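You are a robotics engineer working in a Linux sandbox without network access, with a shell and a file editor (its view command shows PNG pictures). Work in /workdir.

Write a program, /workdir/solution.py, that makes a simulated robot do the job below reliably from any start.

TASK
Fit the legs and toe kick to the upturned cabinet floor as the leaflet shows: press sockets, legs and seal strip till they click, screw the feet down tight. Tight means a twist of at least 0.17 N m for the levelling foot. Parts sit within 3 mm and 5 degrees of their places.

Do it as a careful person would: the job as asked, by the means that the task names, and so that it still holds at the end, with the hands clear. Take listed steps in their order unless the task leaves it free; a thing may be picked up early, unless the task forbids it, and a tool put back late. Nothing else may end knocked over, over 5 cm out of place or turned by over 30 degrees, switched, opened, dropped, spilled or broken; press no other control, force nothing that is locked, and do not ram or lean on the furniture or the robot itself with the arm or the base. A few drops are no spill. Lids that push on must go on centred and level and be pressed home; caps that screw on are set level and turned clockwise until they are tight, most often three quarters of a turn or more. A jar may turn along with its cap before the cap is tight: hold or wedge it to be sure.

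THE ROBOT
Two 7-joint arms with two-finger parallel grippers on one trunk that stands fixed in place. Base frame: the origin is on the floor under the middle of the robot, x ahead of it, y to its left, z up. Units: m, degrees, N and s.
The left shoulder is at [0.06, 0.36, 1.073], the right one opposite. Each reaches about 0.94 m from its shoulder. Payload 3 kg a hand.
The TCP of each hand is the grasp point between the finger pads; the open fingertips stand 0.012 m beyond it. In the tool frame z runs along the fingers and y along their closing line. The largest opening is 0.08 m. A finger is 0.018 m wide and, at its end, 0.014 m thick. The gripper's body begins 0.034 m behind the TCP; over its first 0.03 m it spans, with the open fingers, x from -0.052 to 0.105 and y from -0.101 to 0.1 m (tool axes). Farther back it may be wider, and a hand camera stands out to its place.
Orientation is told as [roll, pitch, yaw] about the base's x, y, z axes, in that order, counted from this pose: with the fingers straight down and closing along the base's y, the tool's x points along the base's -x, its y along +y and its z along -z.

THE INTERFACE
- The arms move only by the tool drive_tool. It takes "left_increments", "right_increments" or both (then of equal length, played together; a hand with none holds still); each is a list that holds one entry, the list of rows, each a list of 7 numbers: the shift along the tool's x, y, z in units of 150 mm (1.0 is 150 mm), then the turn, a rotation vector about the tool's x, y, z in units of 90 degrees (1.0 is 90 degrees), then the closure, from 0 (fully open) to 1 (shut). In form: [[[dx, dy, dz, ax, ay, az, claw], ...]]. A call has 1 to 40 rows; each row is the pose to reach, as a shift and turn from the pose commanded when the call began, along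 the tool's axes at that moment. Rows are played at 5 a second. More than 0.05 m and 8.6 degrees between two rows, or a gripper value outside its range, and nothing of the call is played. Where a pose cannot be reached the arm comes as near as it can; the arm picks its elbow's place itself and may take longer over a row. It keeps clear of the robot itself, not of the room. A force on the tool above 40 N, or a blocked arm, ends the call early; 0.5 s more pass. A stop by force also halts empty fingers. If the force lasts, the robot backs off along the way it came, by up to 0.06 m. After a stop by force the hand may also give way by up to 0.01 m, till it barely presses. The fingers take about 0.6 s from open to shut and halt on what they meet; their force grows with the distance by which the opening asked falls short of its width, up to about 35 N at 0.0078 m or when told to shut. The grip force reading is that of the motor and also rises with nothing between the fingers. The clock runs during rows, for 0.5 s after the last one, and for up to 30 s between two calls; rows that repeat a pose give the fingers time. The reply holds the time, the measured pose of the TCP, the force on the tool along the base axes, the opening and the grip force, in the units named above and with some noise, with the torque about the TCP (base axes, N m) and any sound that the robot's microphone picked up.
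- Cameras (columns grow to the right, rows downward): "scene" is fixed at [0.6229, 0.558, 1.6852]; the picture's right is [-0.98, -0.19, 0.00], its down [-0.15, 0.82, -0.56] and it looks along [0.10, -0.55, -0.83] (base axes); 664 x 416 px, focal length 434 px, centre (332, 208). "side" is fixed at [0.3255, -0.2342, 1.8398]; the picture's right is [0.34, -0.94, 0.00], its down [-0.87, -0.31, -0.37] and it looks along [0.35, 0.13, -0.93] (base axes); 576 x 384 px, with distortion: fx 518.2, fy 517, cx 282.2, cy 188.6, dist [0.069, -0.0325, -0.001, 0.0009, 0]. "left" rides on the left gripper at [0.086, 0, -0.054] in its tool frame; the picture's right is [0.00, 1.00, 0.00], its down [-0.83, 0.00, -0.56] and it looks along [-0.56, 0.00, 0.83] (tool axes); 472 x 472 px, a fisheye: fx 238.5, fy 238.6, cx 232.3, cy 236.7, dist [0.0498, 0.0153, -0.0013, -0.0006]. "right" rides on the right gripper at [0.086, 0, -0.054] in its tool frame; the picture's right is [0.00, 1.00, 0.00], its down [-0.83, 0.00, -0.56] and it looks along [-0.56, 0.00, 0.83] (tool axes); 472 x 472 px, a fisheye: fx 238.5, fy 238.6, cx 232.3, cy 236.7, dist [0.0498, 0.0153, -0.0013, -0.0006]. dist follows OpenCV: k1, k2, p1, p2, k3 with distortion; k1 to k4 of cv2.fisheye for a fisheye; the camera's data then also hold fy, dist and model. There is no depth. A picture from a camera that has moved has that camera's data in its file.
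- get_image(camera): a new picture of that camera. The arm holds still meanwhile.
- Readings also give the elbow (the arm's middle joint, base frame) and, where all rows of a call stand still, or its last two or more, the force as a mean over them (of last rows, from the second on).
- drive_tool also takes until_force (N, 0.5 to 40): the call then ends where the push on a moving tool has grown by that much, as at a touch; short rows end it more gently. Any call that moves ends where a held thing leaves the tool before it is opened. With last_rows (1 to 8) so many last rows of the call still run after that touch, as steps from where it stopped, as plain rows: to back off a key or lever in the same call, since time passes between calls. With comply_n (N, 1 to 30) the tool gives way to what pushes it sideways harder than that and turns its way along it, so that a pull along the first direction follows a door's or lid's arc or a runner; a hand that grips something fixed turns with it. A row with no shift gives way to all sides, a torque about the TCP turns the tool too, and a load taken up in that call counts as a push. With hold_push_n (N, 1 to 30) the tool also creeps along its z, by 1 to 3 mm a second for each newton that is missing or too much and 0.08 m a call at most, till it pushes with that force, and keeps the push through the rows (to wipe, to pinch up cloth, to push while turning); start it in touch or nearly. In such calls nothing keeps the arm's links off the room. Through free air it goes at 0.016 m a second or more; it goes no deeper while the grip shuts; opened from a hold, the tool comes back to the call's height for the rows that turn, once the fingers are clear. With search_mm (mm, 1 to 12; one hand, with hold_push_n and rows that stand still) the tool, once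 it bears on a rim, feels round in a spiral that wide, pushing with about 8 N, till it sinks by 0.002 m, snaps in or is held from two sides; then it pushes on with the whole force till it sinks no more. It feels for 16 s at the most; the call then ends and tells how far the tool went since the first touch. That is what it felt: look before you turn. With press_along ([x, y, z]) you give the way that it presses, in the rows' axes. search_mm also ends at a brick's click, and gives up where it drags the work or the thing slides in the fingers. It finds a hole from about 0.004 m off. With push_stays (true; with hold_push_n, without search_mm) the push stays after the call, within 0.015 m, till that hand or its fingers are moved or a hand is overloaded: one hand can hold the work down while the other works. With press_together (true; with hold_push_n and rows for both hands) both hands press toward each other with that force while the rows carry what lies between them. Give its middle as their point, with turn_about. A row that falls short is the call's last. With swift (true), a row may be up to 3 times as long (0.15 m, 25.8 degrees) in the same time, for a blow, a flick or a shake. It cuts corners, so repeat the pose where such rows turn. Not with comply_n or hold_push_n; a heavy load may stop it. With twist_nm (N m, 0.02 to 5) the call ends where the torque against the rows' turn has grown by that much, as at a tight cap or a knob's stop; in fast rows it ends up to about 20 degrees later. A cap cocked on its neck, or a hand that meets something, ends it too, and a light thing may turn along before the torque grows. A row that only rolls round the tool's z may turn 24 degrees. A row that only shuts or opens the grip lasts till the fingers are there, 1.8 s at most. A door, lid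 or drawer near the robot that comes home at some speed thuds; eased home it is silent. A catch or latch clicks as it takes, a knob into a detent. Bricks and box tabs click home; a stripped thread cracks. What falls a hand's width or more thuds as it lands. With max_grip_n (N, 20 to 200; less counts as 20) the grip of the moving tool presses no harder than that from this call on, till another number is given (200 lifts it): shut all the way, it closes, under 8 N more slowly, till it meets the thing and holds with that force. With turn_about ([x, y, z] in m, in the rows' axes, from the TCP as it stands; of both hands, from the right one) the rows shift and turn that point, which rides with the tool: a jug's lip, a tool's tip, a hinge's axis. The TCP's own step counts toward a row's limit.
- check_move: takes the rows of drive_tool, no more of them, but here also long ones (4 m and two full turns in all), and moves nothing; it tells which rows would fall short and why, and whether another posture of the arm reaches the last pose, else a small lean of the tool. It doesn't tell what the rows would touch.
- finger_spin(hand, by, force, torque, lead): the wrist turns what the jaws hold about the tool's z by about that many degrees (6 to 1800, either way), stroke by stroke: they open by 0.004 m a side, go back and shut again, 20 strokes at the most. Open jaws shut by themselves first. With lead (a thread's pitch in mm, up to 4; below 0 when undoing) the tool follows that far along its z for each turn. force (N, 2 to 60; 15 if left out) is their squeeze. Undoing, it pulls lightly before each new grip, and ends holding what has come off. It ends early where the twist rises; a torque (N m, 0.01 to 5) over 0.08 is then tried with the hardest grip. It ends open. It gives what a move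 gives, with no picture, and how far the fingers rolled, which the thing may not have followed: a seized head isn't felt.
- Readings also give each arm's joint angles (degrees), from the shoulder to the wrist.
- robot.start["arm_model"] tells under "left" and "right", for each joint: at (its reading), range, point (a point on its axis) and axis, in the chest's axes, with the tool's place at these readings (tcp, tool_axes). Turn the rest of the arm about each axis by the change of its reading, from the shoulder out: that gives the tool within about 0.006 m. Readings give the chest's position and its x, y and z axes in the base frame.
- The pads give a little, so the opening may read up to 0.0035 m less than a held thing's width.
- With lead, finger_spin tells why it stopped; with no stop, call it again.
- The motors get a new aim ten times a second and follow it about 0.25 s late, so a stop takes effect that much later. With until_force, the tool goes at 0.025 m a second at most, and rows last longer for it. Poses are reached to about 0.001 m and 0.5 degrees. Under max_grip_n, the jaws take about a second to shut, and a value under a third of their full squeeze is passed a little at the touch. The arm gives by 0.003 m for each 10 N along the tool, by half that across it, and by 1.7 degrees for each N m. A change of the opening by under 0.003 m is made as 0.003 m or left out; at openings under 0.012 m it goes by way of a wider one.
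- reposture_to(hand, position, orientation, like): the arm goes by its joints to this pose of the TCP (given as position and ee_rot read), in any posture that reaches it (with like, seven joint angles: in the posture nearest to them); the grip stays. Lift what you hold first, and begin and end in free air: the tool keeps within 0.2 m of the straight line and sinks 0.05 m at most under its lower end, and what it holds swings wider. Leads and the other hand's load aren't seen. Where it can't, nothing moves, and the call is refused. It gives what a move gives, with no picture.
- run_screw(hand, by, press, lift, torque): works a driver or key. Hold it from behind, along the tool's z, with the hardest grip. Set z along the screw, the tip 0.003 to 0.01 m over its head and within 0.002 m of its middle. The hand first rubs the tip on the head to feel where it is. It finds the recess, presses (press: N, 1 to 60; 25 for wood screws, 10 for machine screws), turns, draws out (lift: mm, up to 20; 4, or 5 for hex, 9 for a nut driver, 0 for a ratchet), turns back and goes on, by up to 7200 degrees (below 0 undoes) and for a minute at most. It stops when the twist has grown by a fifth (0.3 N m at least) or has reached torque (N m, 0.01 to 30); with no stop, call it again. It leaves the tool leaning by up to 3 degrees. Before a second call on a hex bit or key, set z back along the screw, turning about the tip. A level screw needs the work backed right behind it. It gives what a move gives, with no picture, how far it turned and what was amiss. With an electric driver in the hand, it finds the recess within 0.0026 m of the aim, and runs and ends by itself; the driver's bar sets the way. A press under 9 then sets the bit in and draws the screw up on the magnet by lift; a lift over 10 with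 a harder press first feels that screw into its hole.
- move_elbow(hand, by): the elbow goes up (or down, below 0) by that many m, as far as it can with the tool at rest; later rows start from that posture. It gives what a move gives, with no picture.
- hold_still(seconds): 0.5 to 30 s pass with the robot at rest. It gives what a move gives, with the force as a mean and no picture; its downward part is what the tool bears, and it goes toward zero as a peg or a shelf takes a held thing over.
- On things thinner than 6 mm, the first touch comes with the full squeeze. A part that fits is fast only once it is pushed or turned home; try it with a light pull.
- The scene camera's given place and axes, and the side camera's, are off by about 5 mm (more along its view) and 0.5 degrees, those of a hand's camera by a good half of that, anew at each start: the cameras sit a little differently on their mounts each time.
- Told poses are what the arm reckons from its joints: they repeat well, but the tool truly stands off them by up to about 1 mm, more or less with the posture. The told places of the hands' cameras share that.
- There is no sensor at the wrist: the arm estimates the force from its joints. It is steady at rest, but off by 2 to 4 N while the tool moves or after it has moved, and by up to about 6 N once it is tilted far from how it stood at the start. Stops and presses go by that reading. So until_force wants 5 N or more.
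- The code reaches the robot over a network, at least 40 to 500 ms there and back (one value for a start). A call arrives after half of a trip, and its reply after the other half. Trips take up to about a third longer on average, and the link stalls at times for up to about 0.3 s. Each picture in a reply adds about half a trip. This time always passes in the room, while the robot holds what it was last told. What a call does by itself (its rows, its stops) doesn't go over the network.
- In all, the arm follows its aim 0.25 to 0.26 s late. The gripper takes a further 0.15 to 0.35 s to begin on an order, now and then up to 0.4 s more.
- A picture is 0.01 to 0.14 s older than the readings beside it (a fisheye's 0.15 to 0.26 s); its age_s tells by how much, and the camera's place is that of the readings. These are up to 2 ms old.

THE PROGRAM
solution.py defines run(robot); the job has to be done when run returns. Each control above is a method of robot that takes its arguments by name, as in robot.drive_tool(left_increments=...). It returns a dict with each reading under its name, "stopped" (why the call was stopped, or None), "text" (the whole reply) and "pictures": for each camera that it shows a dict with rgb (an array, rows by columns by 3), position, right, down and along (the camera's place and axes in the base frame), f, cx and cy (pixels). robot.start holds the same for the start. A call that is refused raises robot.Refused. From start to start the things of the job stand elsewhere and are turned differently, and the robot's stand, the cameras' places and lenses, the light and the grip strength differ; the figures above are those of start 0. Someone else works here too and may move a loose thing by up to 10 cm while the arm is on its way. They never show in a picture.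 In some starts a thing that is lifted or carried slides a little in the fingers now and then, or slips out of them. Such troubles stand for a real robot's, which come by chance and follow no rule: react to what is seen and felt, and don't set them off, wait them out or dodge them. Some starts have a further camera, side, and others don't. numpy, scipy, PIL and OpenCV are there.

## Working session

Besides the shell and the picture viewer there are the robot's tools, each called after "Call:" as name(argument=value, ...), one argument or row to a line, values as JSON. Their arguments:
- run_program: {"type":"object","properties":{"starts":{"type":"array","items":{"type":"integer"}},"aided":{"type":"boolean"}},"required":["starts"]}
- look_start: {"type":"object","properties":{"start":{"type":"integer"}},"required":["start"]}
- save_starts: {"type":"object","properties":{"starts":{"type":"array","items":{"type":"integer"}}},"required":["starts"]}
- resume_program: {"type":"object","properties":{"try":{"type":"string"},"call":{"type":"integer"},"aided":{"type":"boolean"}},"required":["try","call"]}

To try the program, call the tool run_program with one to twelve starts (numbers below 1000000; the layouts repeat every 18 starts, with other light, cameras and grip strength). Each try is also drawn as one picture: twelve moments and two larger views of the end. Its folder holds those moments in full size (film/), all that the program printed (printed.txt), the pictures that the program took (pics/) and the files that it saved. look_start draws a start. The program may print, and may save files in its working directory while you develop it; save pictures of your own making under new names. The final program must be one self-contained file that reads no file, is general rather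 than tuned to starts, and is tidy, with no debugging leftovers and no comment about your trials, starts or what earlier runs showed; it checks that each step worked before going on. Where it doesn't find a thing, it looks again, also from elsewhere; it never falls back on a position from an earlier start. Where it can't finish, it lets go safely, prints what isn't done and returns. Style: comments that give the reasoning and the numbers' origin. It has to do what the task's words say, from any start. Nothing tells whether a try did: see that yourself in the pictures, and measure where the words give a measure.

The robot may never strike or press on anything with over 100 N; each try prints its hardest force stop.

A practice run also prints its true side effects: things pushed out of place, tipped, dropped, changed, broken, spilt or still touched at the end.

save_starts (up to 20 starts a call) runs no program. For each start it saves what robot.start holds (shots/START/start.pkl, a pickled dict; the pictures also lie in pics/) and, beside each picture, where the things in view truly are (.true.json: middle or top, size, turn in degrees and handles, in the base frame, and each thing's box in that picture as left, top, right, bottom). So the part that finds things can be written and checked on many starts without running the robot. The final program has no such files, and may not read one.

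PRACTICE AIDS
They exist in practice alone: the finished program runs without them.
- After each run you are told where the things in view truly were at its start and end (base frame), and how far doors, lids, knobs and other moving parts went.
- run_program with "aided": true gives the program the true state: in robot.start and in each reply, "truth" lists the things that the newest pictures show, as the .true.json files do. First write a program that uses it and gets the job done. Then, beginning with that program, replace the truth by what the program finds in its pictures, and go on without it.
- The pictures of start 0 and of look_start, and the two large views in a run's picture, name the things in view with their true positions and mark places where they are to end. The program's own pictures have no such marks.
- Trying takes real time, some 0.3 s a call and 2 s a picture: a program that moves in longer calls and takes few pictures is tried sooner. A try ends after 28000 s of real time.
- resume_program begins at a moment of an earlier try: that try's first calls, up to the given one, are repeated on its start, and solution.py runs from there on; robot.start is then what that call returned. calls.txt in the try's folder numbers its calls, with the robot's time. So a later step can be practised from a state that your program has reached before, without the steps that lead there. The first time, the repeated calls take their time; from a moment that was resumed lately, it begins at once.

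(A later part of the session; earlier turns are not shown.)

```bash
cd /workdir/dev; sed -n 1,330p src/60_job.py
```

```text
# ---------------------------------------------------------------------------------------------
# The job.
# ---------------------------------------------------------------------------------------------
# Where a hand stands to look the bench over, three views at a time: how far ahead of the panel's
# middle and aside of it, and the hand's yaw and pitch. The last round is for the panel itself.
ROUNDS = [((-0.03, 0.31, 0, 10), (0.13, 0.31, 0, 0), (0.07, 0.36, -75, 10)),
          ((-0.10, 0.22, 20, 15), (0.12, 0.37, -30, 5), (-0.02, 0.37, -110, 10)),
          ((-0.05, 0.07, 0, 10), (0.02, 0.10, -80, 10), (-0.10, 0.0, 25, 20))]
SURE = 0.75     # a find's support; two straight edges, of a plank say, match up to 0.7 of an outline


def aligned(thing, seat):
    """The least motion that takes the part to the seat, given its symmetry."""
    motion = shift(place(seat) - place(thing.pose)) @ swing(thing.pose[:3, 2], seat[:3, 2], place(thing.pose))
    if thing.kind.period:
        off = bearing((inverse(seat) @ motion @ thing.pose)[:, 0])
        motion = spin(seat[:3, 2], -wrap(off, thing.kind.period), place(seat)) @ motion
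    return motion


class Job:
    """One arm works at a time, while the other waits at its side of the bench."""

    def __init__(self, robot):
        readings = dict(robot.start)
        self.arms = self.left, self.right = [Arm(robot, readings, name) for name in ('left', 'right')]
        self.active = self.right    # the arm that last set out
        self.world = None
        self.first_views = []       # of the bench as it was at first
        self.first_things = []      # and what they show that is no clutter
        self.unseen = 0             # how many parts the last search left unfound
        self.misses = 0             # failed attempts with the present hold on a part
        self.fruitless = 0          # searches in a row that gave nothing to take
        self.doubted = []           # places where a find has come to nothing

    def partner(self, arm):
        return self.right if arm is self.left else self.left

    # ----- Getting about

    def route(self, arm, goal):
        """Over whatever is in the way, with 20 mm of room or else with less; if need be, bowed toward
        the robot to get round the leaflet, or to the left to turn the hand clear of the wall."""
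        if self.world is None:
            return arm.move(goal)
        cloud, straight = self.world.cloud(), arm.path([goal])
        detours = [[shift(-inward * X) @ straight[(len(straight) - 1) // 2]] for inward in (0, 0.06, 0.12)]
        detours += [[shift(aside) @ arm.aim, shift(aside) @ goal] for aside in (0.1 * Y, 0.1 * (Y - X))]
        with arm.heading_for(goal):
            for room, detour in itertools.product((0.02, 0.008, LEAST_ROOM), detours):
                way = self.world.overpass(arm, [arm.aim] + arm.path([*detour, goal], pace=0.019), cloud, room)
                if way:
                    return arm.move(*way, goal)
            raise Trouble(f'no free way for the {arm.name} arm')

    def park(self, arm):
        """High at its own side; the right arm has less room there, for the wall."""
        home = shift([0.60, 0.56, 1.02] if arm is self.left else [0.64, -0.43, 1.03]) @ tool(0)
        if apart(arm.pose, home)[0] > 0.01:
            self.route(arm, home)

    def travel(self, arm, goal):
        self.park(self.partner(arm))
        self.active = arm
        self.route(arm, goal)

    def look_from(self, arm, pose):
        self.travel(arm, arm.within_reach(pose, 0.69))
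        return arm.look()

    # ----- Finding things

    def find_panel(self):
        """The panel's rough pose from its 16 peg holes, whose spacing also tells its height. The four
        views cover what both arms can reach."""
        for x, y in ((0.51, -0.15), (0.58, 0.0), (0.58, -0.3), (0.45, -0.05)):
            view = self.look_from(self.right, shift([x, y, 1.08]) @ tool(0))
            for below in (0.34, 0.36, 0.32, 0.38, 0.30, 0.40, 0.28):
                middle = np.array([x + 0.17, y, 1.08 - below])
                panel, count = match_panel(find_holes(view, middle, 0.3))
                if count >= 13:
                    return panel
        raise Trouble('the cabinet floor was not found')

    def calibrate_hand(self, arm, rough):
        """Finds how the camera sits on this hand, and returns the panel's pose as it sees it. The views
        are turned against each other, which tells the camera's offset from the panel's."""
        views = []
        for ahead, aside, yaw, pitch, distance in (
                (-0.01, -0.07, 0, 10, 0.26), (-0.01, 0.07, 0, 10, 0.26), (-0.01, 0.03, 50, 10, 0.22),
                (0.04, 0.03, -10, 0, 0.20), (-0.03, 0.02, -70, 10, 0.22), (-0.01, 0.03, -150, 15, 0.24)):
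            point = apply(rough, [ahead, aside * arm.side, 0])
            views.append(self.look_from(arm, aimed(point, yaw * arm.side, pitch, distance)))
        found = calibrate(views, rough)
        if found:
            # Pictures leave 2 mm of doubt between the camera's height and the panel's: feel it.
            touch = shift(apply(found[1], [-0.08, 0.02 * arm.side, FINGERTIP])) @ tool(-45 * arm.side)
            arm.closure = 1
            arm.move(raised(touch, 0.05), raised(touch, 0.012))
            touched = arm.feel(raised(touch, -0.012), force=5) > 3 * MM
            found = touched and calibrate(views, found[1], arm.pose[2, 3] - FINGERTIP)
            arm.move(raised(touch, 0.02))
            arm.closure = 0
            arm.move(raised(touch, 0.2))
        if not found:
            raise Trouble(f'the {arm.name} camera could not be set up on the peg holes')
        arm.mount, panel = found
        return panel

    def survey(self, arm, panel, stands):
        return [self.look_from(arm, shift(place(panel) + [ahead, aside * arm.side, 0.25])
                               @ tool(yaw * arm.side, pitch))
                for ahead, aside, yaw, pitch in stands]

    def collect(self, views, side, on_panel=False, as_delivered=False):
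        """The lacking parts that the views show on that side of the bench, with their support."""
        world, bench = self.world, self.world.bench
        span = sorted(world.panel[1, 3] + side * np.array((-0.15, 0.2) if on_panel else (0.1, 0.6)))
        area = np.array([[bench.low[0], max(span[0], bench.low[1] - 0.02)], [bench.high[0], span[1]]])
        grounds = [bench.height, world.panel[2, 3]] if on_panel else [bench.height]
        kinds = [kind for kind in KINDS if world.lacking(kind)]
        models = [kind.resting(rest, ground * Z) for kind in kinds for ground in grounds
                  for rest in ([kind.rests[kind.delivered]] if as_delivered else kind.rests)]
        return find_parts(views, models, world.guesses() if on_panel else [], area, bench,
                          world.loose + world.fixtures(), [] if as_delivered else kinds)

    def doubts(self, thing):
        """How often a find in this place has come to nothing."""
        return sum(norm(thing.centre - centre) < 0.015 for centre in self.doubted)

    def adopt(self, found):
        """Takes the best finds for the lacking parts. One that lies in what was taken for clutter
        has to be a sure find, and the clutter is then mapped anew."""
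        world = self.world
        for thing in sorted(found, key=found.get, reverse=True):
            cluttered = thing.gap(world.clutter, 1) <= 0
            if not world.lacking(thing.kind) or (cluttered and found[thing] < SURE):
                continue
            on_leg = [station for station in range(4) if thing.kind is FOOT
                      and apart(thing.pose, world.seat(FOOT, station))[0] < 0.015]
            if on_leg:      # it may have caught the thread, and must not be lifted then
                world.note_fitted(FOOT, on_leg[0], FOOT.bears * MM)
            else:
                world.loose = [other for other in world.loose if not overlap(thing, other)] + [thing]
                if cluttered:
                    self.first_things.append(copy.copy(thing))
                    world.clutter = find_clutter(self.first_views, world.bench, self.first_things)

    def set_up(self):
        """Calibrates both hands and maps the bench, the parts and whatever else stands there."""
        self.left.drift = np.zeros(3)
        panel = self.calibrate_hand(self.right, self.find_panel())
        views = {self.right: self.survey(self.right, panel, ROUNDS[0])}
        self.left.drift = place(self.calibrate_hand(self.left, panel)) - place(panel)
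        views[self.left] = self.survey(self.left, panel, ROUNDS[0])
        self.first_views = views[self.left] + views[self.right]
        bench = Bench(panel, self.first_views)
        self.world = world = World(bench, find_leaflet(self.first_views, bench))
        self.adopt({thing: support for arm in self.arms
                    for thing, support in self.collect(views[arm], arm.side, as_delivered=True).items()})
        self.first_things = [copy.copy(thing) for thing in world.loose + world.fixtures()]
        world.clutter = find_clutter(self.first_views, bench, self.first_things)

    def search(self, kind, station):
        """Looks over the bench again, nearest places first, while a part that has gone astray is
        not found or none of the kind is known."""
        world = self.world
        here = (place(self.active.pose) - place(world.panel))[1]
        rounds = sorted(itertools.product(self.arms, ROUNDS),
                        key=lambda entry: abs(entry[0].side * entry[1][0][1] - here)
                        + 0.2 * (entry[1] is ROUNDS[1]))
        unsure = {}     # these count only if nothing better turns up
        for arm, stands in rounds:
            if sum(map(world.lacking, KINDS)) <= self.unseen and (
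                    (kind, station) in world.fitted or any(thing.kind is kind for thing in world.loose)):
                break
            views = self.survey(arm, world.panel, stands)
            world.review(views)
            found = {thing: support - 0.15 * self.doubts(thing)
                     for thing, support in self.collect(views, arm.side, stands is ROUNDS[2]).items()}
            unsure.update({thing: found.pop(thing) for thing in list(found) if found[thing] < SURE})
            self.adopt(found)
        self.adopt(unsure)
        self.unseen = sum(map(world.lacking, KINDS))

    # ----- Choosing how

    def onward(self, arm, held, station, cloud):
        """The cost of getting a held part to its seat without laying it down."""
        if angle(held.pose[:3, 2], -Z) < 40 and held.grip is held.kind.grips[0]:
            return self.world.seating(arm, held, station, cloud)[0]
        return 10 + self.world.passing(arm, self.partner(arm), held, station, cloud)[0]

    def choose_grasp(self, things, ways, station=..., limit=np.inf):
        """The cheapest of the ways to take one of the things. If a station is given, the part has
        to get there without being laid down, and that counts too."""
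        world, options, known, best = self.world, [], {}, None
        for thing, arm in itertools.product(things, self.arms):
            cloud = world.cloud(without=thing)
            for grasp in itertools.chain(*(ways(arm, thing, grip) for grip in thing.kind.grips)):
                upright = station is not ... and is_upright(thing)
                options.append((grasp.cost + (world.seating(arm, grasp.held, station)[0] if upright else 0),
                                grasp, cloud))
        for least, grasp, cloud in sorted(options, key=lambda option: option[0]):
            if least >= limit:
                break
            grasp.cost += world.hindrance(grasp, cloud)
            if grasp.cost < limit and station is not ...:
                # Grasps that hold the part alike, but for its symmetry, go on alike.
                pose, period = grasp.held.pose, grasp.thing.kind.period
                key = (grasp.arm, grasp.held.grip, *pose[:3, 2].round(2), *place(pose).round(3),
                       period and round(bearing(pose[1, :3])) % period)
                if key not in known:
                    known[key] = self.onward(grasp.arm, grasp.held, station, cloud)
                grasp.cost += known[key]
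            if grasp.cost < limit:
                best, limit = grasp, grasp.cost
        return best

    def choose_laying(self, arm, station, ways):
        """The way to set the held part down from which it can be taken on best. Long parts find
        room on the left, whose parts are fitted first."""
        world, kind = self.world, arm.held.kind
        aside = 0.25 if arm.held.radius > 0.1 else 0.25 * arm.side
        near = place(world.panel) + ([0, 0, 0] if kind is SOCKET else [-0.03, aside, 0])
        best, limit = None, 100
        for count, way in enumerate(itertools.islice(world.layings(arm, arm.held, near), 0, 72, 3)):
            grasp = self.choose_grasp([way[1]], ways, station, limit)
            if grasp:
                best, limit = way, grasp.cost
            elif best is None:
                best = way
            if limit < 25 + 5 * count:
                break
        best = best or next(world.layings(arm, arm.held, near, tipping=True), None)
        if best is None:
            raise Trouble(f'no place to lay the {kind.name} down')
        return best

    # ----- Handling

    def check_hold(self, arm, view=None):
        """Measures how the part sits in the fingers, and which way up. A leg held across shows this
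        hand's camera little but its end, so that is left to the other hand's."""
        held, kind = arm.held, arm.held.kind
        if not view and kind is LEG and abs(held.pose[2, 2]) < 0.7:
            return
        view = view or arm.look()
        others = [] if apart(view.hand.pose, arm.pose)[0] < MM else [hand(arm.pose, arm.opening)]
        holds = rolled(held, arm.opening) if kind is STRIP else [held]
        if kind is LEG and not others:
            holds.append(held.at(held.pose @ spin(X, 180, held.solids[0].centre)))
        fits = [fit_held(view, hold.at(arm.pose @ hold.pose), arm.pose, others) for hold in holds]
        # A leg's thread makes a tenth of its outline or more; half of that is asked for to upend it.
        load, support = fits[np.argmax([shading_seen(view, load) if kind is STRIP else support - 0.05 * rank
                                        for rank, (load, support) in enumerate(fits)])]
        if support > 0.5:
            arm.held = load.at(inverse(arm.pose) @ load.pose)

    def close_in(self, grasp):
        """From the hover pose to the part, and grips it."""
        arm = grasp.arm
        with arm.heading_for(grasp.pose):
            if arm.feel(grasp.pose, pace=0.005, force=7) > 2 * MM:
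                raise Trouble(f'the {arm.name} hand met something on its way to the {grasp.thing.kind.name}')
            arm.grip(grasp.held, square=grasp.square and grasp.thing.kind is not STRIP)
        self.misses = 0 if grasp.square else 2
        if not grasp.square:
            arm.held = squared_up(arm.held, arm.opening)

    def confirm(self, grasp):
        """Checks from close by that the part is there and lies that way round, and measures it anew."""
        thing, world, view = grasp.thing, self.world, grasp.arm.look()
        others = [other for other in world.loose + world.fixtures() if other is not thing]
        fits = [judge([view], twin, others) for twin in lookalikes(thing)]
        best = np.argmax([support + 0.2 * clips_seen(view, twin, others) - 0.03 * (rank > 0)
                          for rank, (twin, support) in enumerate(fits)])
        measured, support = fits[best]
        world.review([view], thing)
        # Grey on white has faint edges. So what a new search has found again is believed on less.
        if support < (0.3 if self.doubts(thing) else 0.55):
            self.doubted.append(thing.centre)
            world.loose.remove(thing)
            raise Trouble(f'the {thing.kind.name} is not where it was')
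        thing.pose = measured.pose
        if best > 0:
            raise Trouble(f'the {thing.kind.name} lies the other way round')
        if world.hindrance(grasp, world.cloud(without=thing)) == np.inf:
            raise Trouble(f'there is less room round the {thing.kind.name} than it seemed')

    def take(self, grasp):
        arm, world = grasp.arm, self.world
        arm.closure = 1 - grasp.opening / OPEN
        with arm.heading_for(grasp.pose):
            self.travel(arm, grasp.hover)
            self.confirm(grasp)
            arm.move(backed(grasp.pose, 0.045))
        world.loose.remove(grasp.thing)
        self.doubted.append(grasp.thing.centre)     # till the jaws have found it there
        self.close_in(grasp)
        self.doubted.pop()
        arm.move(*world.lifting(arm), pace=0.015)
        self.check_hold(arm)

    def let_go(self, arm):
        if arm.held:
            arm.open(min(arm.opening + PLAY, OPEN))
        arm.move(backed(arm.aim, HOVER), pace=0.02)

    def hand_over(self, giver, pose, grasp):
        """Passes the part to the other hand, which takes it by its top: so a lying leg is stood up."""
        taker = grasp.arm
        self.travel(giver, pose)
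        taker.closure = 1 - grasp.opening / OPEN
        self.route(taker, backed(grasp.pose, 0.11))
        taker.move(backed(grasp.pose, 0.05))
        self.check_hold(giver, taker.look())
        grasp.thing.pose = inverse(aligned(giver.load, grasp.thing.pose)) @ grasp.thing.pose
        room = hand(grasp.pose, grasp.opening).gap(hand(giver.pose, giver.opening + PLAY).skin(6 * MM), 0.01)
        if apart(taker.pose, grasp.pose)[1] > 25 or room < 2 * MM:
            raise Trouble(f'the {grasp.thing.kind.name} has slid in the {giver.name} hand')
        taker.move(backed(grasp.pose, 0.04))
        self.close_in(grasp)
        self.let_go(giver)
        self.park(giver)
        self.active = taker
        self.check_hold(taker)
```

```bash
cd /workdir/dev; sed -n 330,610p src/60_job.py
```

```text
    def lay_down(self, arm, station=..., ways=square_grasps):
        """Lowers the held part till it touches, at a place from which it can be taken in those ways."""
        pose, laid = self.choose_laying(arm, station, ways)
        self.travel(arm, raised(pose, 0.03))
        arm.feel(raised(pose, -8 * MM), force=5)
        self.world.loose.append(laid)
        self.let_go(arm)

    def take_rake(self, arm):
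        """Takes the seal strip as a rake. As a rule it first has to be laid where that can be done."""
        ways = functools.partial(rake_grasps, arm)
        for _ in range(4):
            strips = [thing for thing in self.world.loose if thing.kind is STRIP]
            grasp = self.choose_grasp(strips, ways)
            if grasp:
                return self.take(grasp)
            grasp = (self.choose_grasp(strips, square_grasps)
                     or self.choose_grasp(strips, self.world.awkward_grasps))
            if grasp:
                self.take(grasp)
                self.lay_down(grasp.arm, ways=ways)
        raise Trouble('a part is out of reach, and there is nothing to draw it in with')

    def rake(self, things):
        """Draws in a part that lies beyond the fingers' reach."""
        world = self.world
        far = [thing for thing in things if thing.centre[0] > world.panel[0, 3] + 0.15 and thing.radius < 0.1]
        for thing, arm in itertools.product(far, self.arms):
            stroke = world.raking(arm, RAKE, thing)
            if stroke:
                break
        else:
            raise Trouble('no part of the next kind is in sight and in reach')
        self.take_rake(arm)
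        self.travel(arm, raised(stroke[0], 0.06))
        self.check_hold(arm)
        stroke = world.raking(arm, arm.held, thing)
        if stroke is None:
            raise Trouble('the seal strip has slid in the fingers')
        arm.move(raised(stroke[0], 0.05))
        arm.feel(stroke[0], pace=0.005, force=7)
        arm.feel(stroke[1], force=8)
        arm.move(raised(arm.aim, 0.06), pace=0.015)
        self.fruitless = 0

    # ----- Fitting

    def sight_seat(self, view, kind, station, hidden_by):
        """The part's seat as this picture shows it. The same picture shows the held part, so the
        errors of arm and camera drop out."""
        world = self.world
        holes = [Thing(HOLE, world.panel @ shift(hole)) for number, hole in enumerate(HOLES)
                 if (SOCKET, number // 4) not in world.fitted]
        seat = world.seat(kind, station)
        fit = Fit([view], holes + world.assembly(), [2 * MM, 2 * MM, 0.5 * MM, 0, 0, 0.5],
                  shift(place(seat)), hidden_by + world.loose, windows=(3, 2, 1.2, 0.8))
        if fit.support < 0.4:       # a poor picture: the panel's last measure has to do
            return seat
        # The panel has 2 mm of play between its corner blocks; the bench keeps its height.
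        world.bench.panel = raised(fit.motion @ world.panel, -fit.step[2])
        return fit.motion @ seat

    def set_on(self, arm, station, pose):
        """Lines the part up over its seat and lowers it till it bears. Returns the seated pose."""
        kind = arm.held.kind
        above = (kind.entry + 12) * MM
        self.travel(arm, raised(pose, above))
        for _ in range(3):
            view = arm.look()
            self.check_hold(arm, view)
            pose = aligned(arm.load, self.sight_seat(view, kind, station, [arm.load])) @ arm.pose
            distance, turn = apart(arm.pose, raised(pose, above))
            if turn > 12 or self.world.room([pose], arm.opening, self.world.cloud(), least=MM) < MM:
                raise Trouble(f'the {kind.name} has slid in the {arm.name} hand')
            if distance < 2.5 * MM and turn < 1.5:
                break
            arm.move(raised(pose, above))
        arm.heard = ''
        arm.feel(raised(pose, above - 8 * MM), raised(pose, -MM))
        if arm.pose[2, 3] - pose[2, 3] > (kind.bears + 2.5) * MM:       # caught on a rim: feel round
            arm.press([arm.aim] * 10, 10, search_mm=4)
        return pose

    def press_home(self, arm, pose):
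        """Presses the part till it clicks, first with the 30 N that the robot can hold. The strip clicks
        only within 2 mm of its place, and nothing guides it lengthwise, so it is also tried a little to
        either side."""
        kind, lengthwise = arm.held.kind, arm.load.pose[:3, 0]
        for offset in (0, 1.5, -1.5, 3, -3, 4.5, -4.5) if kind is STRIP else (0,):
            if kind is STRIP and 'snap' not in arm.heard:
                slide = (place(pose) - place(arm.pose)) @ lengthwise + offset * MM
                arm.drive([shift(slide * lengthwise + MM * Z) @ arm.pose] * 3)
            if 'snap' not in arm.heard:
                arm.press([arm.aim] * 10, 30)
            for _ in range(5):      # beyond 30 N, in steps of about 4 N up to the robot's own stop
                if 'snap' in arm.heard or arm.drive([shift(2.2 * MM * arm.downward()) @ arm.aim] * 3):
                    break
            arm.press([arm.aim] * 5, 2)     # eases off before the jaws open
            if 'snap' in arm.heard:
                return
            if arm.pose[2, 3] - pose[2, 3] > (kind.bears + 3) * MM:     # it is not even in its seat
                break
        raise Trouble(f'the {kind.name} did not click')

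    def stroke(self, arm, station, span):
        """Turns the gripped foot clockwise under a light push, as far as the hand has room, and
        lets go. Returns how high the foot then stands and the twist that it held against."""
        world, start, axis = self.world, arm.aim, place(arm.load.pose)
        foot, arm.held = arm.held, None     # once on its thread it is never lifted: the leg would come too
        turned, stopped = 0, None
        while turned < span - 12 and not stopped:
            # 90 degrees a call, so that the push is taken up anew as the foot sinks.
            turns = np.linspace(turned, min(turned + 90, span - 12), 13)[1:]
            level = raised(start, arm.pose[2, 3] - start[2, 3])
            stopped = arm.press([spin(Z, -turn, axis) @ level for turn in turns], 5, twist_nm=0.5)
            turned = turns[-1]
        # The wrist's own friction blurs its torque by 0.2 N m. So the pads are wound on till they
        # slip on a tight foot, and the twist is what the reading drops by as they let go.
        arm.drive([spin(Z, -turn, axis) @ arm.aim for turn in (3, 6, 9, 12, 12, 12)])
        proud = (arm.pose @ foot.pose)[2, 3] - world.seat(FOOT, station)[2, 3]
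        twist = arm.reading('wrist_torque')[2]
        arm.open(clearing(foot))
        world.note_fitted(FOOT, station, proud)
        return proud, twist - arm.reading('wrist_torque')[2]

    def sight_foot(self, view, station):
        """How far above its seat the picture shows a foot that stands on its leg."""
        world = self.world
        foot = FOOT.at(raised(world.seat(FOOT, station), 4 * MM))
        others = world.assembly(set(world.fitted) - {(FOOT, station)})
        fit = Fit([view], [foot], [MM / 2, MM / 2, 5 * MM, 0, 0, 0], foot.pose, others)
        world.note_fitted(FOOT, station, 4 * MM + fit.step[2])
        return 4 * MM + fit.step[2]

    def screw_down(self, station):
        """Tightens a foot that stands on its leg, stroke by stroke, from the roomiest hold."""
        world = self.world
        foot = world.fitted.pop((FOOT, station))
        cloud = world.cloud()
        world.fitted[FOOT, station] = foot
        holds = [(arm, from_above(FOOT, 0, pitch)) for arm in self.arms for pitch in range(-30, 31, 5)]
        arm, held = min(holds, key=lambda hold: world.seating(*hold, station, cloud)[0]
                        + 10 * (hold[0] is not self.active))
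        cost, start, span = world.seating(arm, held, station, cloud)
        if cost == np.inf:
            raise Trouble('there is no room to turn the foot')
        axis, proud = place(world.seat(FOOT, station)), foot.pose[2, 3] - FOOT.seat * MM
        arm.closure = 1 - clearing(held) / OPEN
        # The thread's pitch is 3 mm, so three turns take the foot home; six are allowed.
        for _ in range(6 * 360 // (span - 12) + 1):
            lifted = raised(start, proud + 4 * MM)
            ways = [spin(Z, -turn, axis) @ lifted for turn in np.arange(0, span + 1, 6.5)]
            nearest = min(range(len(ways)), key=lambda i: apart(ways[i], arm.aim)[1])
            if np.less(apart(ways[nearest], arm.aim), (8 * MM, 8)).all():
                arm.move(*ways[nearest::-1], raised(start, proud))      # back round the foot
            else:
                self.travel(arm, backed(raised(start, proud), HOVER))
                arm.feel(raised(start, proud), pace=0.005, force=7)
            del world.fitted[FOOT, station]     # till the jaws have found it there
            # Under 25 N of grip the pads slip at about 0.5 N m, which spares the thread.
            arm.grip(FOOT.at(inverse(arm.pose) @ raised(start, proud) @ held.pose), force=25)
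            proud, twist = self.stroke(arm, station, span)
            if twist > 0.26:        # the 0.17 N m asked for, and three times the reading's noise
                self.let_go(arm)
                proud = self.sight_foot(arm.look(), station)    # a jammed foot would feel tight too
                if proud < 3 * MM:
                    return
        raise Trouble('the foot does not get tight')

    def install(self, arm, station, pose, span):
        """Puts the held part on its seat. A foot gets its first stroke, which makes the thread catch."""
        kind = arm.held.kind
        pose = self.set_on(arm, station, pose)
        proud = arm.pose[2, 3] - pose[2, 3]
        if kind is FOOT:
            self.stroke(arm, station, span)
            return
        if kind is not BOARD:
            self.press_home(arm, pose)
        elif proud > 5 * MM:        # its clips just slide down the legs
            raise Trouble('the toe kick does not go on')
        self.world.note_fitted(kind, station)
        self.world.done.add((kind, station))
        self.let_go(arm)

    def advance(self, kind, station):
        """Does the next step toward having a part of that kind home at the station."""
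        world = self.world
        arm = next((arm for arm in self.arms if arm.held), None)
        if arm is None:
            self.search(kind, station)
            if (kind, station) in world.fitted:
                self.screw_down(station)
                return world.done.add((kind, station))
            # What has fallen on the panel comes first: it may be in the way there.
            things = [thing for thing in world.loose if thing.kind is kind]
            things = [thing for thing in things if world.bench.on_panel(thing.centre)] or things
            grasp = (self.choose_grasp(things, square_grasps, station)
                     or self.choose_grasp(things, square_grasps)
                     or self.choose_grasp(things, world.awkward_grasps))
            self.fruitless = 0 if grasp else self.fruitless + 1
            if grasp:
                return self.take(grasp)
            try:
                return self.rake(things)
            finally:        # moved or not, they are looked for anew
                world.loose, self.unseen = [thing for thing in world.loose if thing not in things], 0
                self.doubted += [thing.centre for thing in things]
        if arm.held.kind is not kind:
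            return self.lay_down(arm)
        cloud = world.cloud()
        if self.misses < 2:     # else a fresh hold is the likeliest cure
            cost, pose, span = world.seating(arm, arm.held, station, cloud)
            if cost < np.inf:
                return self.install(arm, station, pose, span)
            # Two hands fit on a part only if the first has it from the side or from below.
            if angle(arm.held.pose[:3, 2], -Z) > 40 or arm.held.grip is not kind.grips[0]:
                cost, pose, grasp = world.passing(arm, self.partner(arm), arm.held, station, cloud)
                if cost < np.inf:
                    return self.hand_over(arm, pose, grasp)
        return self.lay_down(arm, station)

    def back_off(self):
        """Gets both hands clear of whatever they were at: the empty ones first."""
        self.misses += 1
        for arm in sorted(self.arms, key=lambda arm: arm.held is not None):
            with contextlib.suppress(Trouble):
                if arm.held:
                    arm.move(raised(arm.aim, 0.05))
                elif arm.pose[2, 3] < 1.0:
                    arm.open(min(max(arm.opening + 0.01, 0.035), OPEN))
                    arm.feel(backed(arm.aim, 0.05), pace=0.005, force=7)
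            with contextlib.suppress(Trouble):
                arm.right_wrist()

    def persist(self, step, finished, attempts):
        """Repeats the step till the condition holds, backing off from whatever goes wrong. That
        includes a fit that breaks down on a picture with nothing usable in it."""
        for _ in range(attempts):
            try:
                step()
            except (Trouble, ValueError, ArithmeticError, IndexError) as trouble:
                print(f'Trouble: {trouble}.')
                self.back_off()
            if finished():
                return True
        return False

    def work(self):
        """The leaflet's steps in their order. A part takes three steps or so if all goes well; it is
        given up after twenty, or after three searches in vain, and then nothing is fitted over the gap."""
        if self.persist(self.set_up, lambda: self.world, 3):
            for step in STEPS:
                self.persist(lambda: self.advance(*step),
                             lambda: step in self.world.done or self.fruitless > 2, 20)
                if step not in self.world.done:
                    break

    def leave(self):
        """Puts down what is still held, takes the hands clear, and tells what is not done."""
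        for arm in self.arms:
            if arm.held:
                self.persist(lambda: self.lay_down(arm), lambda: not arm.held, 3)
            self.persist(lambda: self.park(arm), lambda: arm.pose[2, 3] > 1.0, 3)
        undone = [kind.name for kind, station in STEPS
                  if not self.world or (kind, station) not in self.world.done]
        print('Not done: ' + ', '.join(undone) + '.' if undone else 'All parts are fitted.')


def run(robot):
    job = Job(robot)
    try:
        job.work()
    finally:
        job.leave()
```

```bash
cd /workdir/dev; cat src/40_arm.py; cat src/20_parts.py
```

```text
# ---------------------------------------------------------------------------------------------
# Moving an arm.
# ---------------------------------------------------------------------------------------------
class Trouble(Exception):
    """A step went wrong in a way that a new look and another attempt may mend."""


DOWN = np.diag([-1.0, 1.0, -1.0, 1.0])      # the tool with its fingers straight down
FINGERTIP = 12 * MM                         # beyond the TCP
PAD = 3.75 * MM                             # a pad's middle, beyond the TCP
OPEN = 0.08
FULL_STRETCH = 0.716                        # shoulder to wrist; a straight arm has 0.719


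def tool(yaw, pitch=0, roll=0):
    """The tool's orientation from the angles that the robot tells."""
    return spin(Z, yaw) @ spin(Y, pitch) @ spin(X, roll) @ DOWN


def aimed(point, yaw, pitch, distance):
    """The tool pose whose camera has the point in the middle of its picture, that far away."""
    pose = tool(yaw, pitch)
    return shift(point - apply(pose @ CAMERA, distance * Z)) @ pose


def backed(pose, distance):
    """The tool's pose drawn back along its fingers."""
    return pose @ shift(-distance * Z)


def raised(pose, height):
    return shift(height * Z) @ pose


def lean_and_yaw(pose):
    """The tool's orientation as a turn about the vertical and then a lean (rotation vector)."""
    lean = swing(-Z, pose[:3, 2])
    return rotation_vector(lean), bearing(lean[:3, :3].T @ -pose[:3, 0])


class Arm:
    """One arm with its hand and camera. Both arms share the robot's newest readings."""

    def __init__(self, robot, readings, name):
        self.robot, self.readings, self.name = robot, readings, name
        self.side = 1 if name == 'left' else -1
        self.shoulder = np.array(readings['chest position']) + [0.06, 0.36 * self.side, 0]
        self.mount = np.zeros(6)        # where its camera truly sits, from the told pose
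        self.drift = np.zeros(3)        # where this arm reads a point, from where the right one does
        self.held = None                # the part in the fingers, posed in the tool frame
        self.pinch = 0.0                # the opening at which it was gripped
        self.heard = ''                 # the sounds since this was last cleared
        self.snags = []                 # poses at which something went wrong
        self.aim, self.closure = self.pose, 1 - min(self.opening / OPEN, 1)     # as last commanded

    def call(self, control, **arguments):
        try:
            reply = getattr(self.robot, control)(**arguments)
        except self.robot.Refused as refusal:
            raise Trouble(f'the robot refused: {refusal}') from refusal
        self.readings.update(reply)
        self.heard += ' ' + str(reply.get('heard', ''))
        return reply

    def reading(self, name):
        return self.readings[f'{self.name}_{name}']

    @property
    def pose(self):
        return shift(self.reading('position') - self.drift) @ tool(*self.reading('ee_rot')[::-1])

    @property
    def opening(self):
        return self.reading('opening')

    @property
    def load(self):
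        """The held part where it is in the room."""
        return self.held.at(self.pose @ self.held.pose)

    def mid_yaw(self, point):
        """The yaw at which the last joint is in the middle of its range of 164 degrees each way."""
        return bearing(point - self.shoulder) - 45 * self.side

    def wrist(self, pose):
        """From shoulder to wrist, along the fingers and across them. By the arm's model the wrist
        is 0.207 m behind the TCP and 0.088 m aside."""
        fingers, line = pose[:3, 2], place(backed(pose, 0.207)) - self.shoulder
        return np.array([line @ fingers, norm(np.cross(line, fingers)) - 0.088])

    def stretch(self, pose):
        return norm(self.wrist(pose))

    def bend(self, pose):
        """Joint 6 with the elbow up; its stop is at -33 degrees. The upper arm is 0.327 m long,
        the forearm 0.393 m and cranked by 12 degrees."""
        stretch = self.stretch(pose)
        slant = np.arccos(min((stretch ** 2 + 0.393 ** 2 - 0.327 ** 2) / (2 * 0.393 * stretch), 1))
        return bearing(self.wrist(pose)) - np.degrees(slant) - 12

    def strain(self, pose):
        """0 for an easy pose, more toward the arm's limits or near a snag, infinite beyond. Some 10
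        degrees are kept from the stops of the last two joints."""
        stretch = self.stretch(pose)
        if stretch > FULL_STRETCH or pose[1, 3] * self.side < -0.32:     # the other arm rests there
            return np.inf
        twist = abs(wrap(lean_and_yaw(pose)[1] - self.mid_yaw(place(pose))))
        if twist > 152 or self.bend(pose) < -25:
            return np.inf
        snagged = sum(ramp(norm(np.divide(apart(pose, snag), (0.05, 30))), 1, 0) for snag in self.snags)
        return (25 * ramp(stretch, 0.68, FULL_STRETCH) ** 2 + 10 * ramp(twist, 110, 152) + twist / 60
                + 20 * snagged)

    @contextlib.contextmanager
    def heading_for(self, pose):
        """If what is done meanwhile goes wrong, other poses are preferred from then on."""
        try:
            yield
        except Trouble:
            self.snags.append(pose)
            raise

    def within_reach(self, pose, stretch):
        """The pose, drawn toward the shoulder till the arm is stretched no more than that."""
        while self.stretch(pose) > stretch:
            pose = shift(MM * unit(self.shoulder - place(pose)) * [1, 1, 0]) @ pose
        return pose

    def path(self, waypoints, pace=0.04, start=None):
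        """Poses a row apart, at four fifths of the 0.05 m and 8.6 degrees that a row may have. The yaw
        always goes the way round that the last joint allows."""
        poses = []
        for a, b in itertools.pairwise([self.aim if start is None else start, *waypoints]):
            ends = []
            for pose in (a, b):
                lean, yaw = lean_and_yaw(pose)
                mid = self.mid_yaw(place(pose))
                ends.append(np.r_[place(pose), lean, mid + wrap(yaw - mid)])
            change = ends[1] - ends[0]
            lean, yaw = norm(change[3:6]), abs(change[6])
            turn = max(np.hypot(lean, yaw), 0.8 * (lean + yaw))     # on its side, the two may add up
            # Downward it goes at half the pace: whatever is met there cannot give way.
            count = int(max(norm(change[:3]) / pace, -change[2] / 0.02, turn / 6.8)) + 1
            for row in np.linspace(*ends, count + 1)[1:]:
                poses.append(nudge(row[:6]) @ tool(row[6]))
        return poses

    def drive(self, poses, **options):
        """Plays the poses, in as many calls as it takes. Returns why it was stopped, or None."""
        while poses:
            steps = [inverse(self.aim) @ pose for pose in poses[:40]]
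            turns = [rotation_vector(step) for step in steps]
            # A rotation vector would flip at 180 degrees, so a call ends before that.
            count = next((i for i, turn in enumerate(turns) if norm(turn) > 165), len(steps))
            rows = [[*(place(step) / 0.15).tolist(), *(turn / 90).tolist(), float(self.closure)]
                    for step, turn in zip(steps[:count], turns)]
            reply = self.call('drive_tool', **{self.name + '_increments': [rows]}, **options)
            # Rows count from the commanded pose. The arm lands some 0.4 mm off it at random, so
            # it is tracked, and taken from the readings where the robot has changed it.
            goal, poses = poses[count - 1], poses[count:]
            error = inverse(goal) @ self.pose
            if reply['stopped'] or 'hold_push_n' in options or norm(place(error)) > 2 * MM:
                self.aim = self.pose
            else:
                self.aim = goal @ nudge(0.3 * np.r_[place(error), rotation_vector(error)])
            if self.held and (self.opening < self.pinch / 3 or 'left the tool' in str(reply['stopped'])):
                name, self.held = self.held.kind.name, None
                raise Trouble(f'the {name} slipped out of the {self.name} hand')
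            if reply['stopped']:
                return reply['stopped']
        return None

    def raise_elbow(self):
        """Left to itself the elbow wanders sideways, and the right one has a wall beside it.
        Joints 2 and 3 tell how far the arm's plane leans from the upright."""
        second, third = np.sin(np.radians(self.reading('joint angles')[1:3]))
        if abs(second * third) > np.sin(np.radians(15)):
            self.call('move_elbow', hand=self.name, by=0.3)

    def right_wrist(self):
        """A hand that has leant far out can come back with its wrist turned over, and rows then run
        it into the stops. It is set right by the joints, high over the bench, to a posture with the
        elbow up and the fingers down."""
        joints = self.reading('joint angles')
        if abs(joints[4]) > 140 or joints[5] < -30:
            position = place(self.within_reach(raised(self.pose, 1.08 - self.pose[2, 3]), 0.55))
            self.call('reposture_to', hand=self.name, position=position.tolist(), orientation=[0, 0, 0],
                      like=[0, 10, 0, 115, 0, 55, 0])
            self.aim = self.pose

    def move(self, *waypoints, pace=0.04):
        """Through free air, a few rows at a time so as to mind the elbow. The last pose is
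        repeated, so that the arm stands still for a picture."""
        goal = waypoints[-1]
        poses, stopped = self.path(waypoints, pace) + [goal], None
        while poses and not stopped:
            self.raise_elbow()
            count = 6 if len(poses) > 8 else 8
            stopped, poses = self.drive(poses[:count]), poses[count:]
        if not stopped and 2 * MM < apart(self.pose, goal)[0] < 0.03:      # what was left of a push
            stopped = self.drive(self.path([goal]) + [goal])
        distance, turn = apart(self.pose, goal)
        if stopped or distance > 5 * MM or turn > 4:
            raise Trouble(f'the {self.name} arm did not get there ({stopped or "out of reach"})')

    def feel(self, *waypoints, pace=0.002, force=6):
        """Moves till there or till it touches something; returns how far short it stopped. The
        estimated force is off by up to 4 N and can jump in free air too, so a touch takes 5 N or
        more and counts only once a new go gets no farther."""
        short = np.inf
        while True:
            stopped = self.drive(self.path(waypoints, pace), until_force=force)
            waypoints, before = waypoints[-1:], short
            short = apart(self.pose, waypoints[0])[0]
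            if not stopped or short < 1.5 * MM or short > before - 1.5 * MM:
                return short

    def downward(self):
        """The way to aim for a straight push down. A loaded arm gives so that its hand would skid
        outward; aiming a fifth toward the shoulder cancels that."""
        return unit(0.2 * unit((self.shoulder - place(self.aim)) * [1, 1, 0]) - Z)

    def press(self, poses, force, **options):
        """Plays the poses while pushing down. The push stays on afterward."""
        along = (self.downward() @ self.aim[:3, :3]).tolist()
        return self.drive(poses, hold_push_n=force, press_along=along, **options)

    def set_jaws(self, closure, rows, **options):
        """A stop by force halts the fingers, so they are then told once more."""
        self.closure = closure
        if self.drive([self.aim] * rows, **options):
            self.drive([self.aim] * rows, **options)

    def open(self, opening):
        self.held = None
        self.set_jaws(1 - opening / OPEN, 1)

    def grip(self, held, force=200, square=True):
        """Shuts the jaws on a part. The pads give, so the opening reads up to 3.5 mm too little."""
        self.set_jaws(1, 2, max_grip_n=force)
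        excess = self.opening / MM - held.grip.width
        if self.opening < 5 * MM or (square and not -4 < excess < 2.5):
            raise Trouble(f'the {self.name} hand did not get hold of the {held.kind.name}')
        self.held, self.pinch = held, self.opening

    def look(self):
        picture = self.call('get_image', camera=self.name)['pictures'][self.name]
        return View(picture, self.mount, self.pose, self.opening)


# ---------------------------------------------------------------------------------------------
# The parts, the cabinet floor and the hand. All sizes (mm) are measured from close pictures.
# A part's frame has its origin at the middle of its underside, as it stands when fitted.
# ---------------------------------------------------------------------------------------------
@dataclasses.dataclass(eq=False)
class Grip:
    """A way for the jaws to hold a part."""
    width: float        # between the jaws
    handles: list       # places for the pads' middle
    run: np.ndarray     # how far from there they may be, either way, if need be
    across: np.ndarray  # the line along which the jaws close
    step: int = 360     # all this repeats after such a turn about z; 15 stands for a round place


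@dataclasses.dataclass(eq=False)
class Kind:
    name: str
    count: int
    solids: list        # the main one comes first
    period: int         # it fits the same after this turn about z; 0: after any turn
    shade: tuple        # least and most brightness, as a share of the bench's
    seat: float         # height of its origin over the panel once fitted
    entry: float        # how far above that it first meets anything
    bears: float        # and how far above that it rests till it is pressed or screwed home
    rests: list         # the turns from upright in which it lies still on a flat top, upright first
    grips: list         # the one by which it is fitted comes first
    delivered: int = 0  # the rest in which it is laid out

    def at(self, pose, grip=None):
        return Thing(self.solids, pose, self, grip or self.grips[0])

    def resting(self, rest, spot, yaw=0):
        """The part lying so, with its middle over a spot of the ground."""
        thing = self.at(spin(Z, yaw) @ rest)
        return thing.at(shift(spot - thing.centre * [1, 1, 0] - thing.heights()[0] * Z) @ thing.pose)


PEGS = list(itertools.product((-16, 16), repeat=2))     # under a socket's plate
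CLIP_X, CLIP_Y = 95, 38                                 # the clips' middles, along the toe kick and off it


def clip(x):
    """One of the toe kick's C-shaped clips, with its stem and its plate."""
    ring = [Solid([(x + r * np.cos(t), CLIP_Y + r * np.sin(t), z) for r in (16.8, 19.7)
                   for t in np.radians([start, start + 19]) for z in (44, 56)])
            for start in range(47, 313, 19)]
    return ring + [box((x - 6, x + 6), (8, 20), (44, 56)), box((x - 19, x + 19), (8, 10), (36, 63))]


# The slanting rests follow from the sizes: plate and collar, stem and disc, edge and clips.
SOCKET = Kind('socket', 4, [box(25.5, 25.5, (10.5, 17.7), 1.4), lathe((20.4, 15), (20.4, 40))]
              + [lathe((3.3, 0), (4.3, 2), (4.3, 11), x=x, y=y, sides=8) for x, y in PEGS],
              period=90, shade=(0, 1.0), seat=-10, entry=10, bears=2,
              rests=[spin(Y, turn) for turn in (0, 102, 180)],
              grips=[Grip(40.5, [30 * Z], 8 * Z, Y, 15), Grip(51, [12 * Z, (-14, 0, 13)], 8 * X, Y, 90)])
# A lying leg is taken near its plain end, which leaves room for the other hand; one that lies
# crosswise at the edge of the arm's reach, from end to end.
LEG = Kind('leg', 4, [lathe((14.4, 0), (16.1, 1.7), (16.1, 58.8), (13.4, 62.2)),
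                      lathe((10.7, 61), (10.7, 73), (9.7, 74))],
           period=0, shade=(0.5, 5), seat=8, entry=22, bears=2.5,
           rests=[spin(Y, turn) for turn in (0, 90, 180)], delivered=1,
           grips=[Grip(32, [49 * Z], 10 * Z, Y, 15), Grip(32, [16 * Z], 25 * Z, Y, 10),
                  Grip(74, [37 * Z], 0 * Z, Z)])
# A foot is held by the rim of its disc, by its stem, or from end to end.
FOOT = Kind('foot', 4, [lathe((25.2, 19), (25.4, 30.6), (24.8, 32)),
                        lathe((14.7, 0), (15.6, 0.9), (15.6, 20))],
            period=0, shade=(0, 1.3), seat=70, entry=12, bears=9,
            rests=[spin(Y, turn) for turn in (0, 62, 90, 180)],
            grips=[Grip(50, [26 * Z], 4 * Z, Y, 15), Grip(31, [6 * Z], 3 * Z, Y, 15),
                   Grip(32, [(12, 0, 16)], 4 * X, Z, 90)])
# The toe kick is held by its top edge, across the middle of a clip, or by its bottom edge.
BOARD = Kind('toe kick', 1, [box(134, 8, (0, 80))] + clip(CLIP_X) + clip(-CLIP_X),
             period=360, shade=(0.3, 6), seat=0, entry=38, bears=0,
             rests=[spin(X, turn) for turn in (0, -41.5, 90)],
             grips=[Grip(16, [63 * Z, 66 * Z], 70 * X, Y),
                    Grip(41, [(x, CLIP_Y, 50) for x in (CLIP_X, -CLIP_X)], 2 * Z, X),
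                    Grip(16, [15 * Z], 110 * X, Y)])
# The strip is taken off its middle: the camera is then right over an end, and sees any slide. On its
# way down it passes the front feet with 2 mm to spare, so its entry is at their tops.
STRIP = Kind('seal strip', 1, [box(134, 10.3, (0, 13)), box(134, 1.5, (12, 21))],
             period=180, shade=(0.3, 4), seat=70.3, entry=32, bears=2,
             rests=[spin(X, turn) for turn in (0, 90, 138)],
             grips=[Grip(20.5, [(46, 0, 9), (-46, 0, 9)], 75 * X, Y),
                    Grip(21, [(46, 0, 10.5), (-46, 0, 10.5)], 75 * X, Z),
                    Grip(23.5, [(46, 0, 6.5), (-46, 0, 6.5)], 75 * X, spin(X, 48)[:3, 1], 180)])
# The same with its channel, for telling which way up it is.
HOLLOW_STRIP = [box(134, (8.3, 10.3), (0, 13)), box(134, (-10.3, -8.3), (0, 13)), box(134, 10.3, (10.5, 13)),
                STRIP.solids[1]]
KINDS = [SOCKET, LEG, BOARD, FOOT, STRIP]       # in the leaflet's order
# The far stations come first, so that a leaning hand never has to reach over a taller part.
STEPS = [(kind, station) for kind in KINDS for station in (range(4) if kind.count > 1 else [None])]

# The panel's frame: origin at the middle of its top, x away from its front edge. A station is the
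# place for a socket, with its leg and foot. Four blocks on the bench hold the panel's corners.
PANEL = [box(125, 134, (-18, 0))]
STATIONS = np.array([(86, 95, 0), (86, -95, 0), (-44, 95, 0), (-44, -95, 0)]) * MM
HOLES = np.array([station + np.array([x, y, 0]) * MM for station in STATIONS for x, y in PEGS])
HOLE = [lathe((4.7, -0.1), (4.7, 0), sides=24)]
CORNER_BLOCKS = [box(sorted((85 * x, 140 * x)), sorted((95 * y, 149 * y)), (-18, -3))
                 for x in (1, -1) for y in (1, -1)]

# The leaflet's stand is a wedge; its origin is at the middle of its front edge.
LEAFLET = [Solid([(x, y, z) for x, z in ((0, 0), (193, 0), (193, 265)) for y in (-210, 210)])]


@functools.cache
def hand_solids(opening):
    """The hand in the tool frame at an opening in whole mm, from the gripper's data and pictures of
    it. The first five solids, fingers and body, are those that its own camera sees."""
    half = opening / 2
    solids = []
    for side in (1, -1):
        solids.append(box(9, sorted((side * half, side * (half + 14))), (-5, 12.5)))
        solids.append(Solid([(x, side * (half + y), z) for x in (-11, 11)
                             for y, z in ((0, -5), (14, -5), (27, -20), (27, -34), (0, -34))]))
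    body = Solid([(side * x, y, z) for side in (1, -1) for y in (-102, 102)
                  for x, z in ((21, -34), (33, -100))])
    plug, camera, stay = (box((-52, -25), 17, (-80, -45)), box((74, 108), 16, (-85, -48)),
                          box((30, 80), 10, (-100, -70)))
    wrist, knob = lathe((48, -260), (48, -100), sides=16), box(95, 28, (-150, -115))
    return solids + [body, plug, camera, stay, wrist, knob]
```

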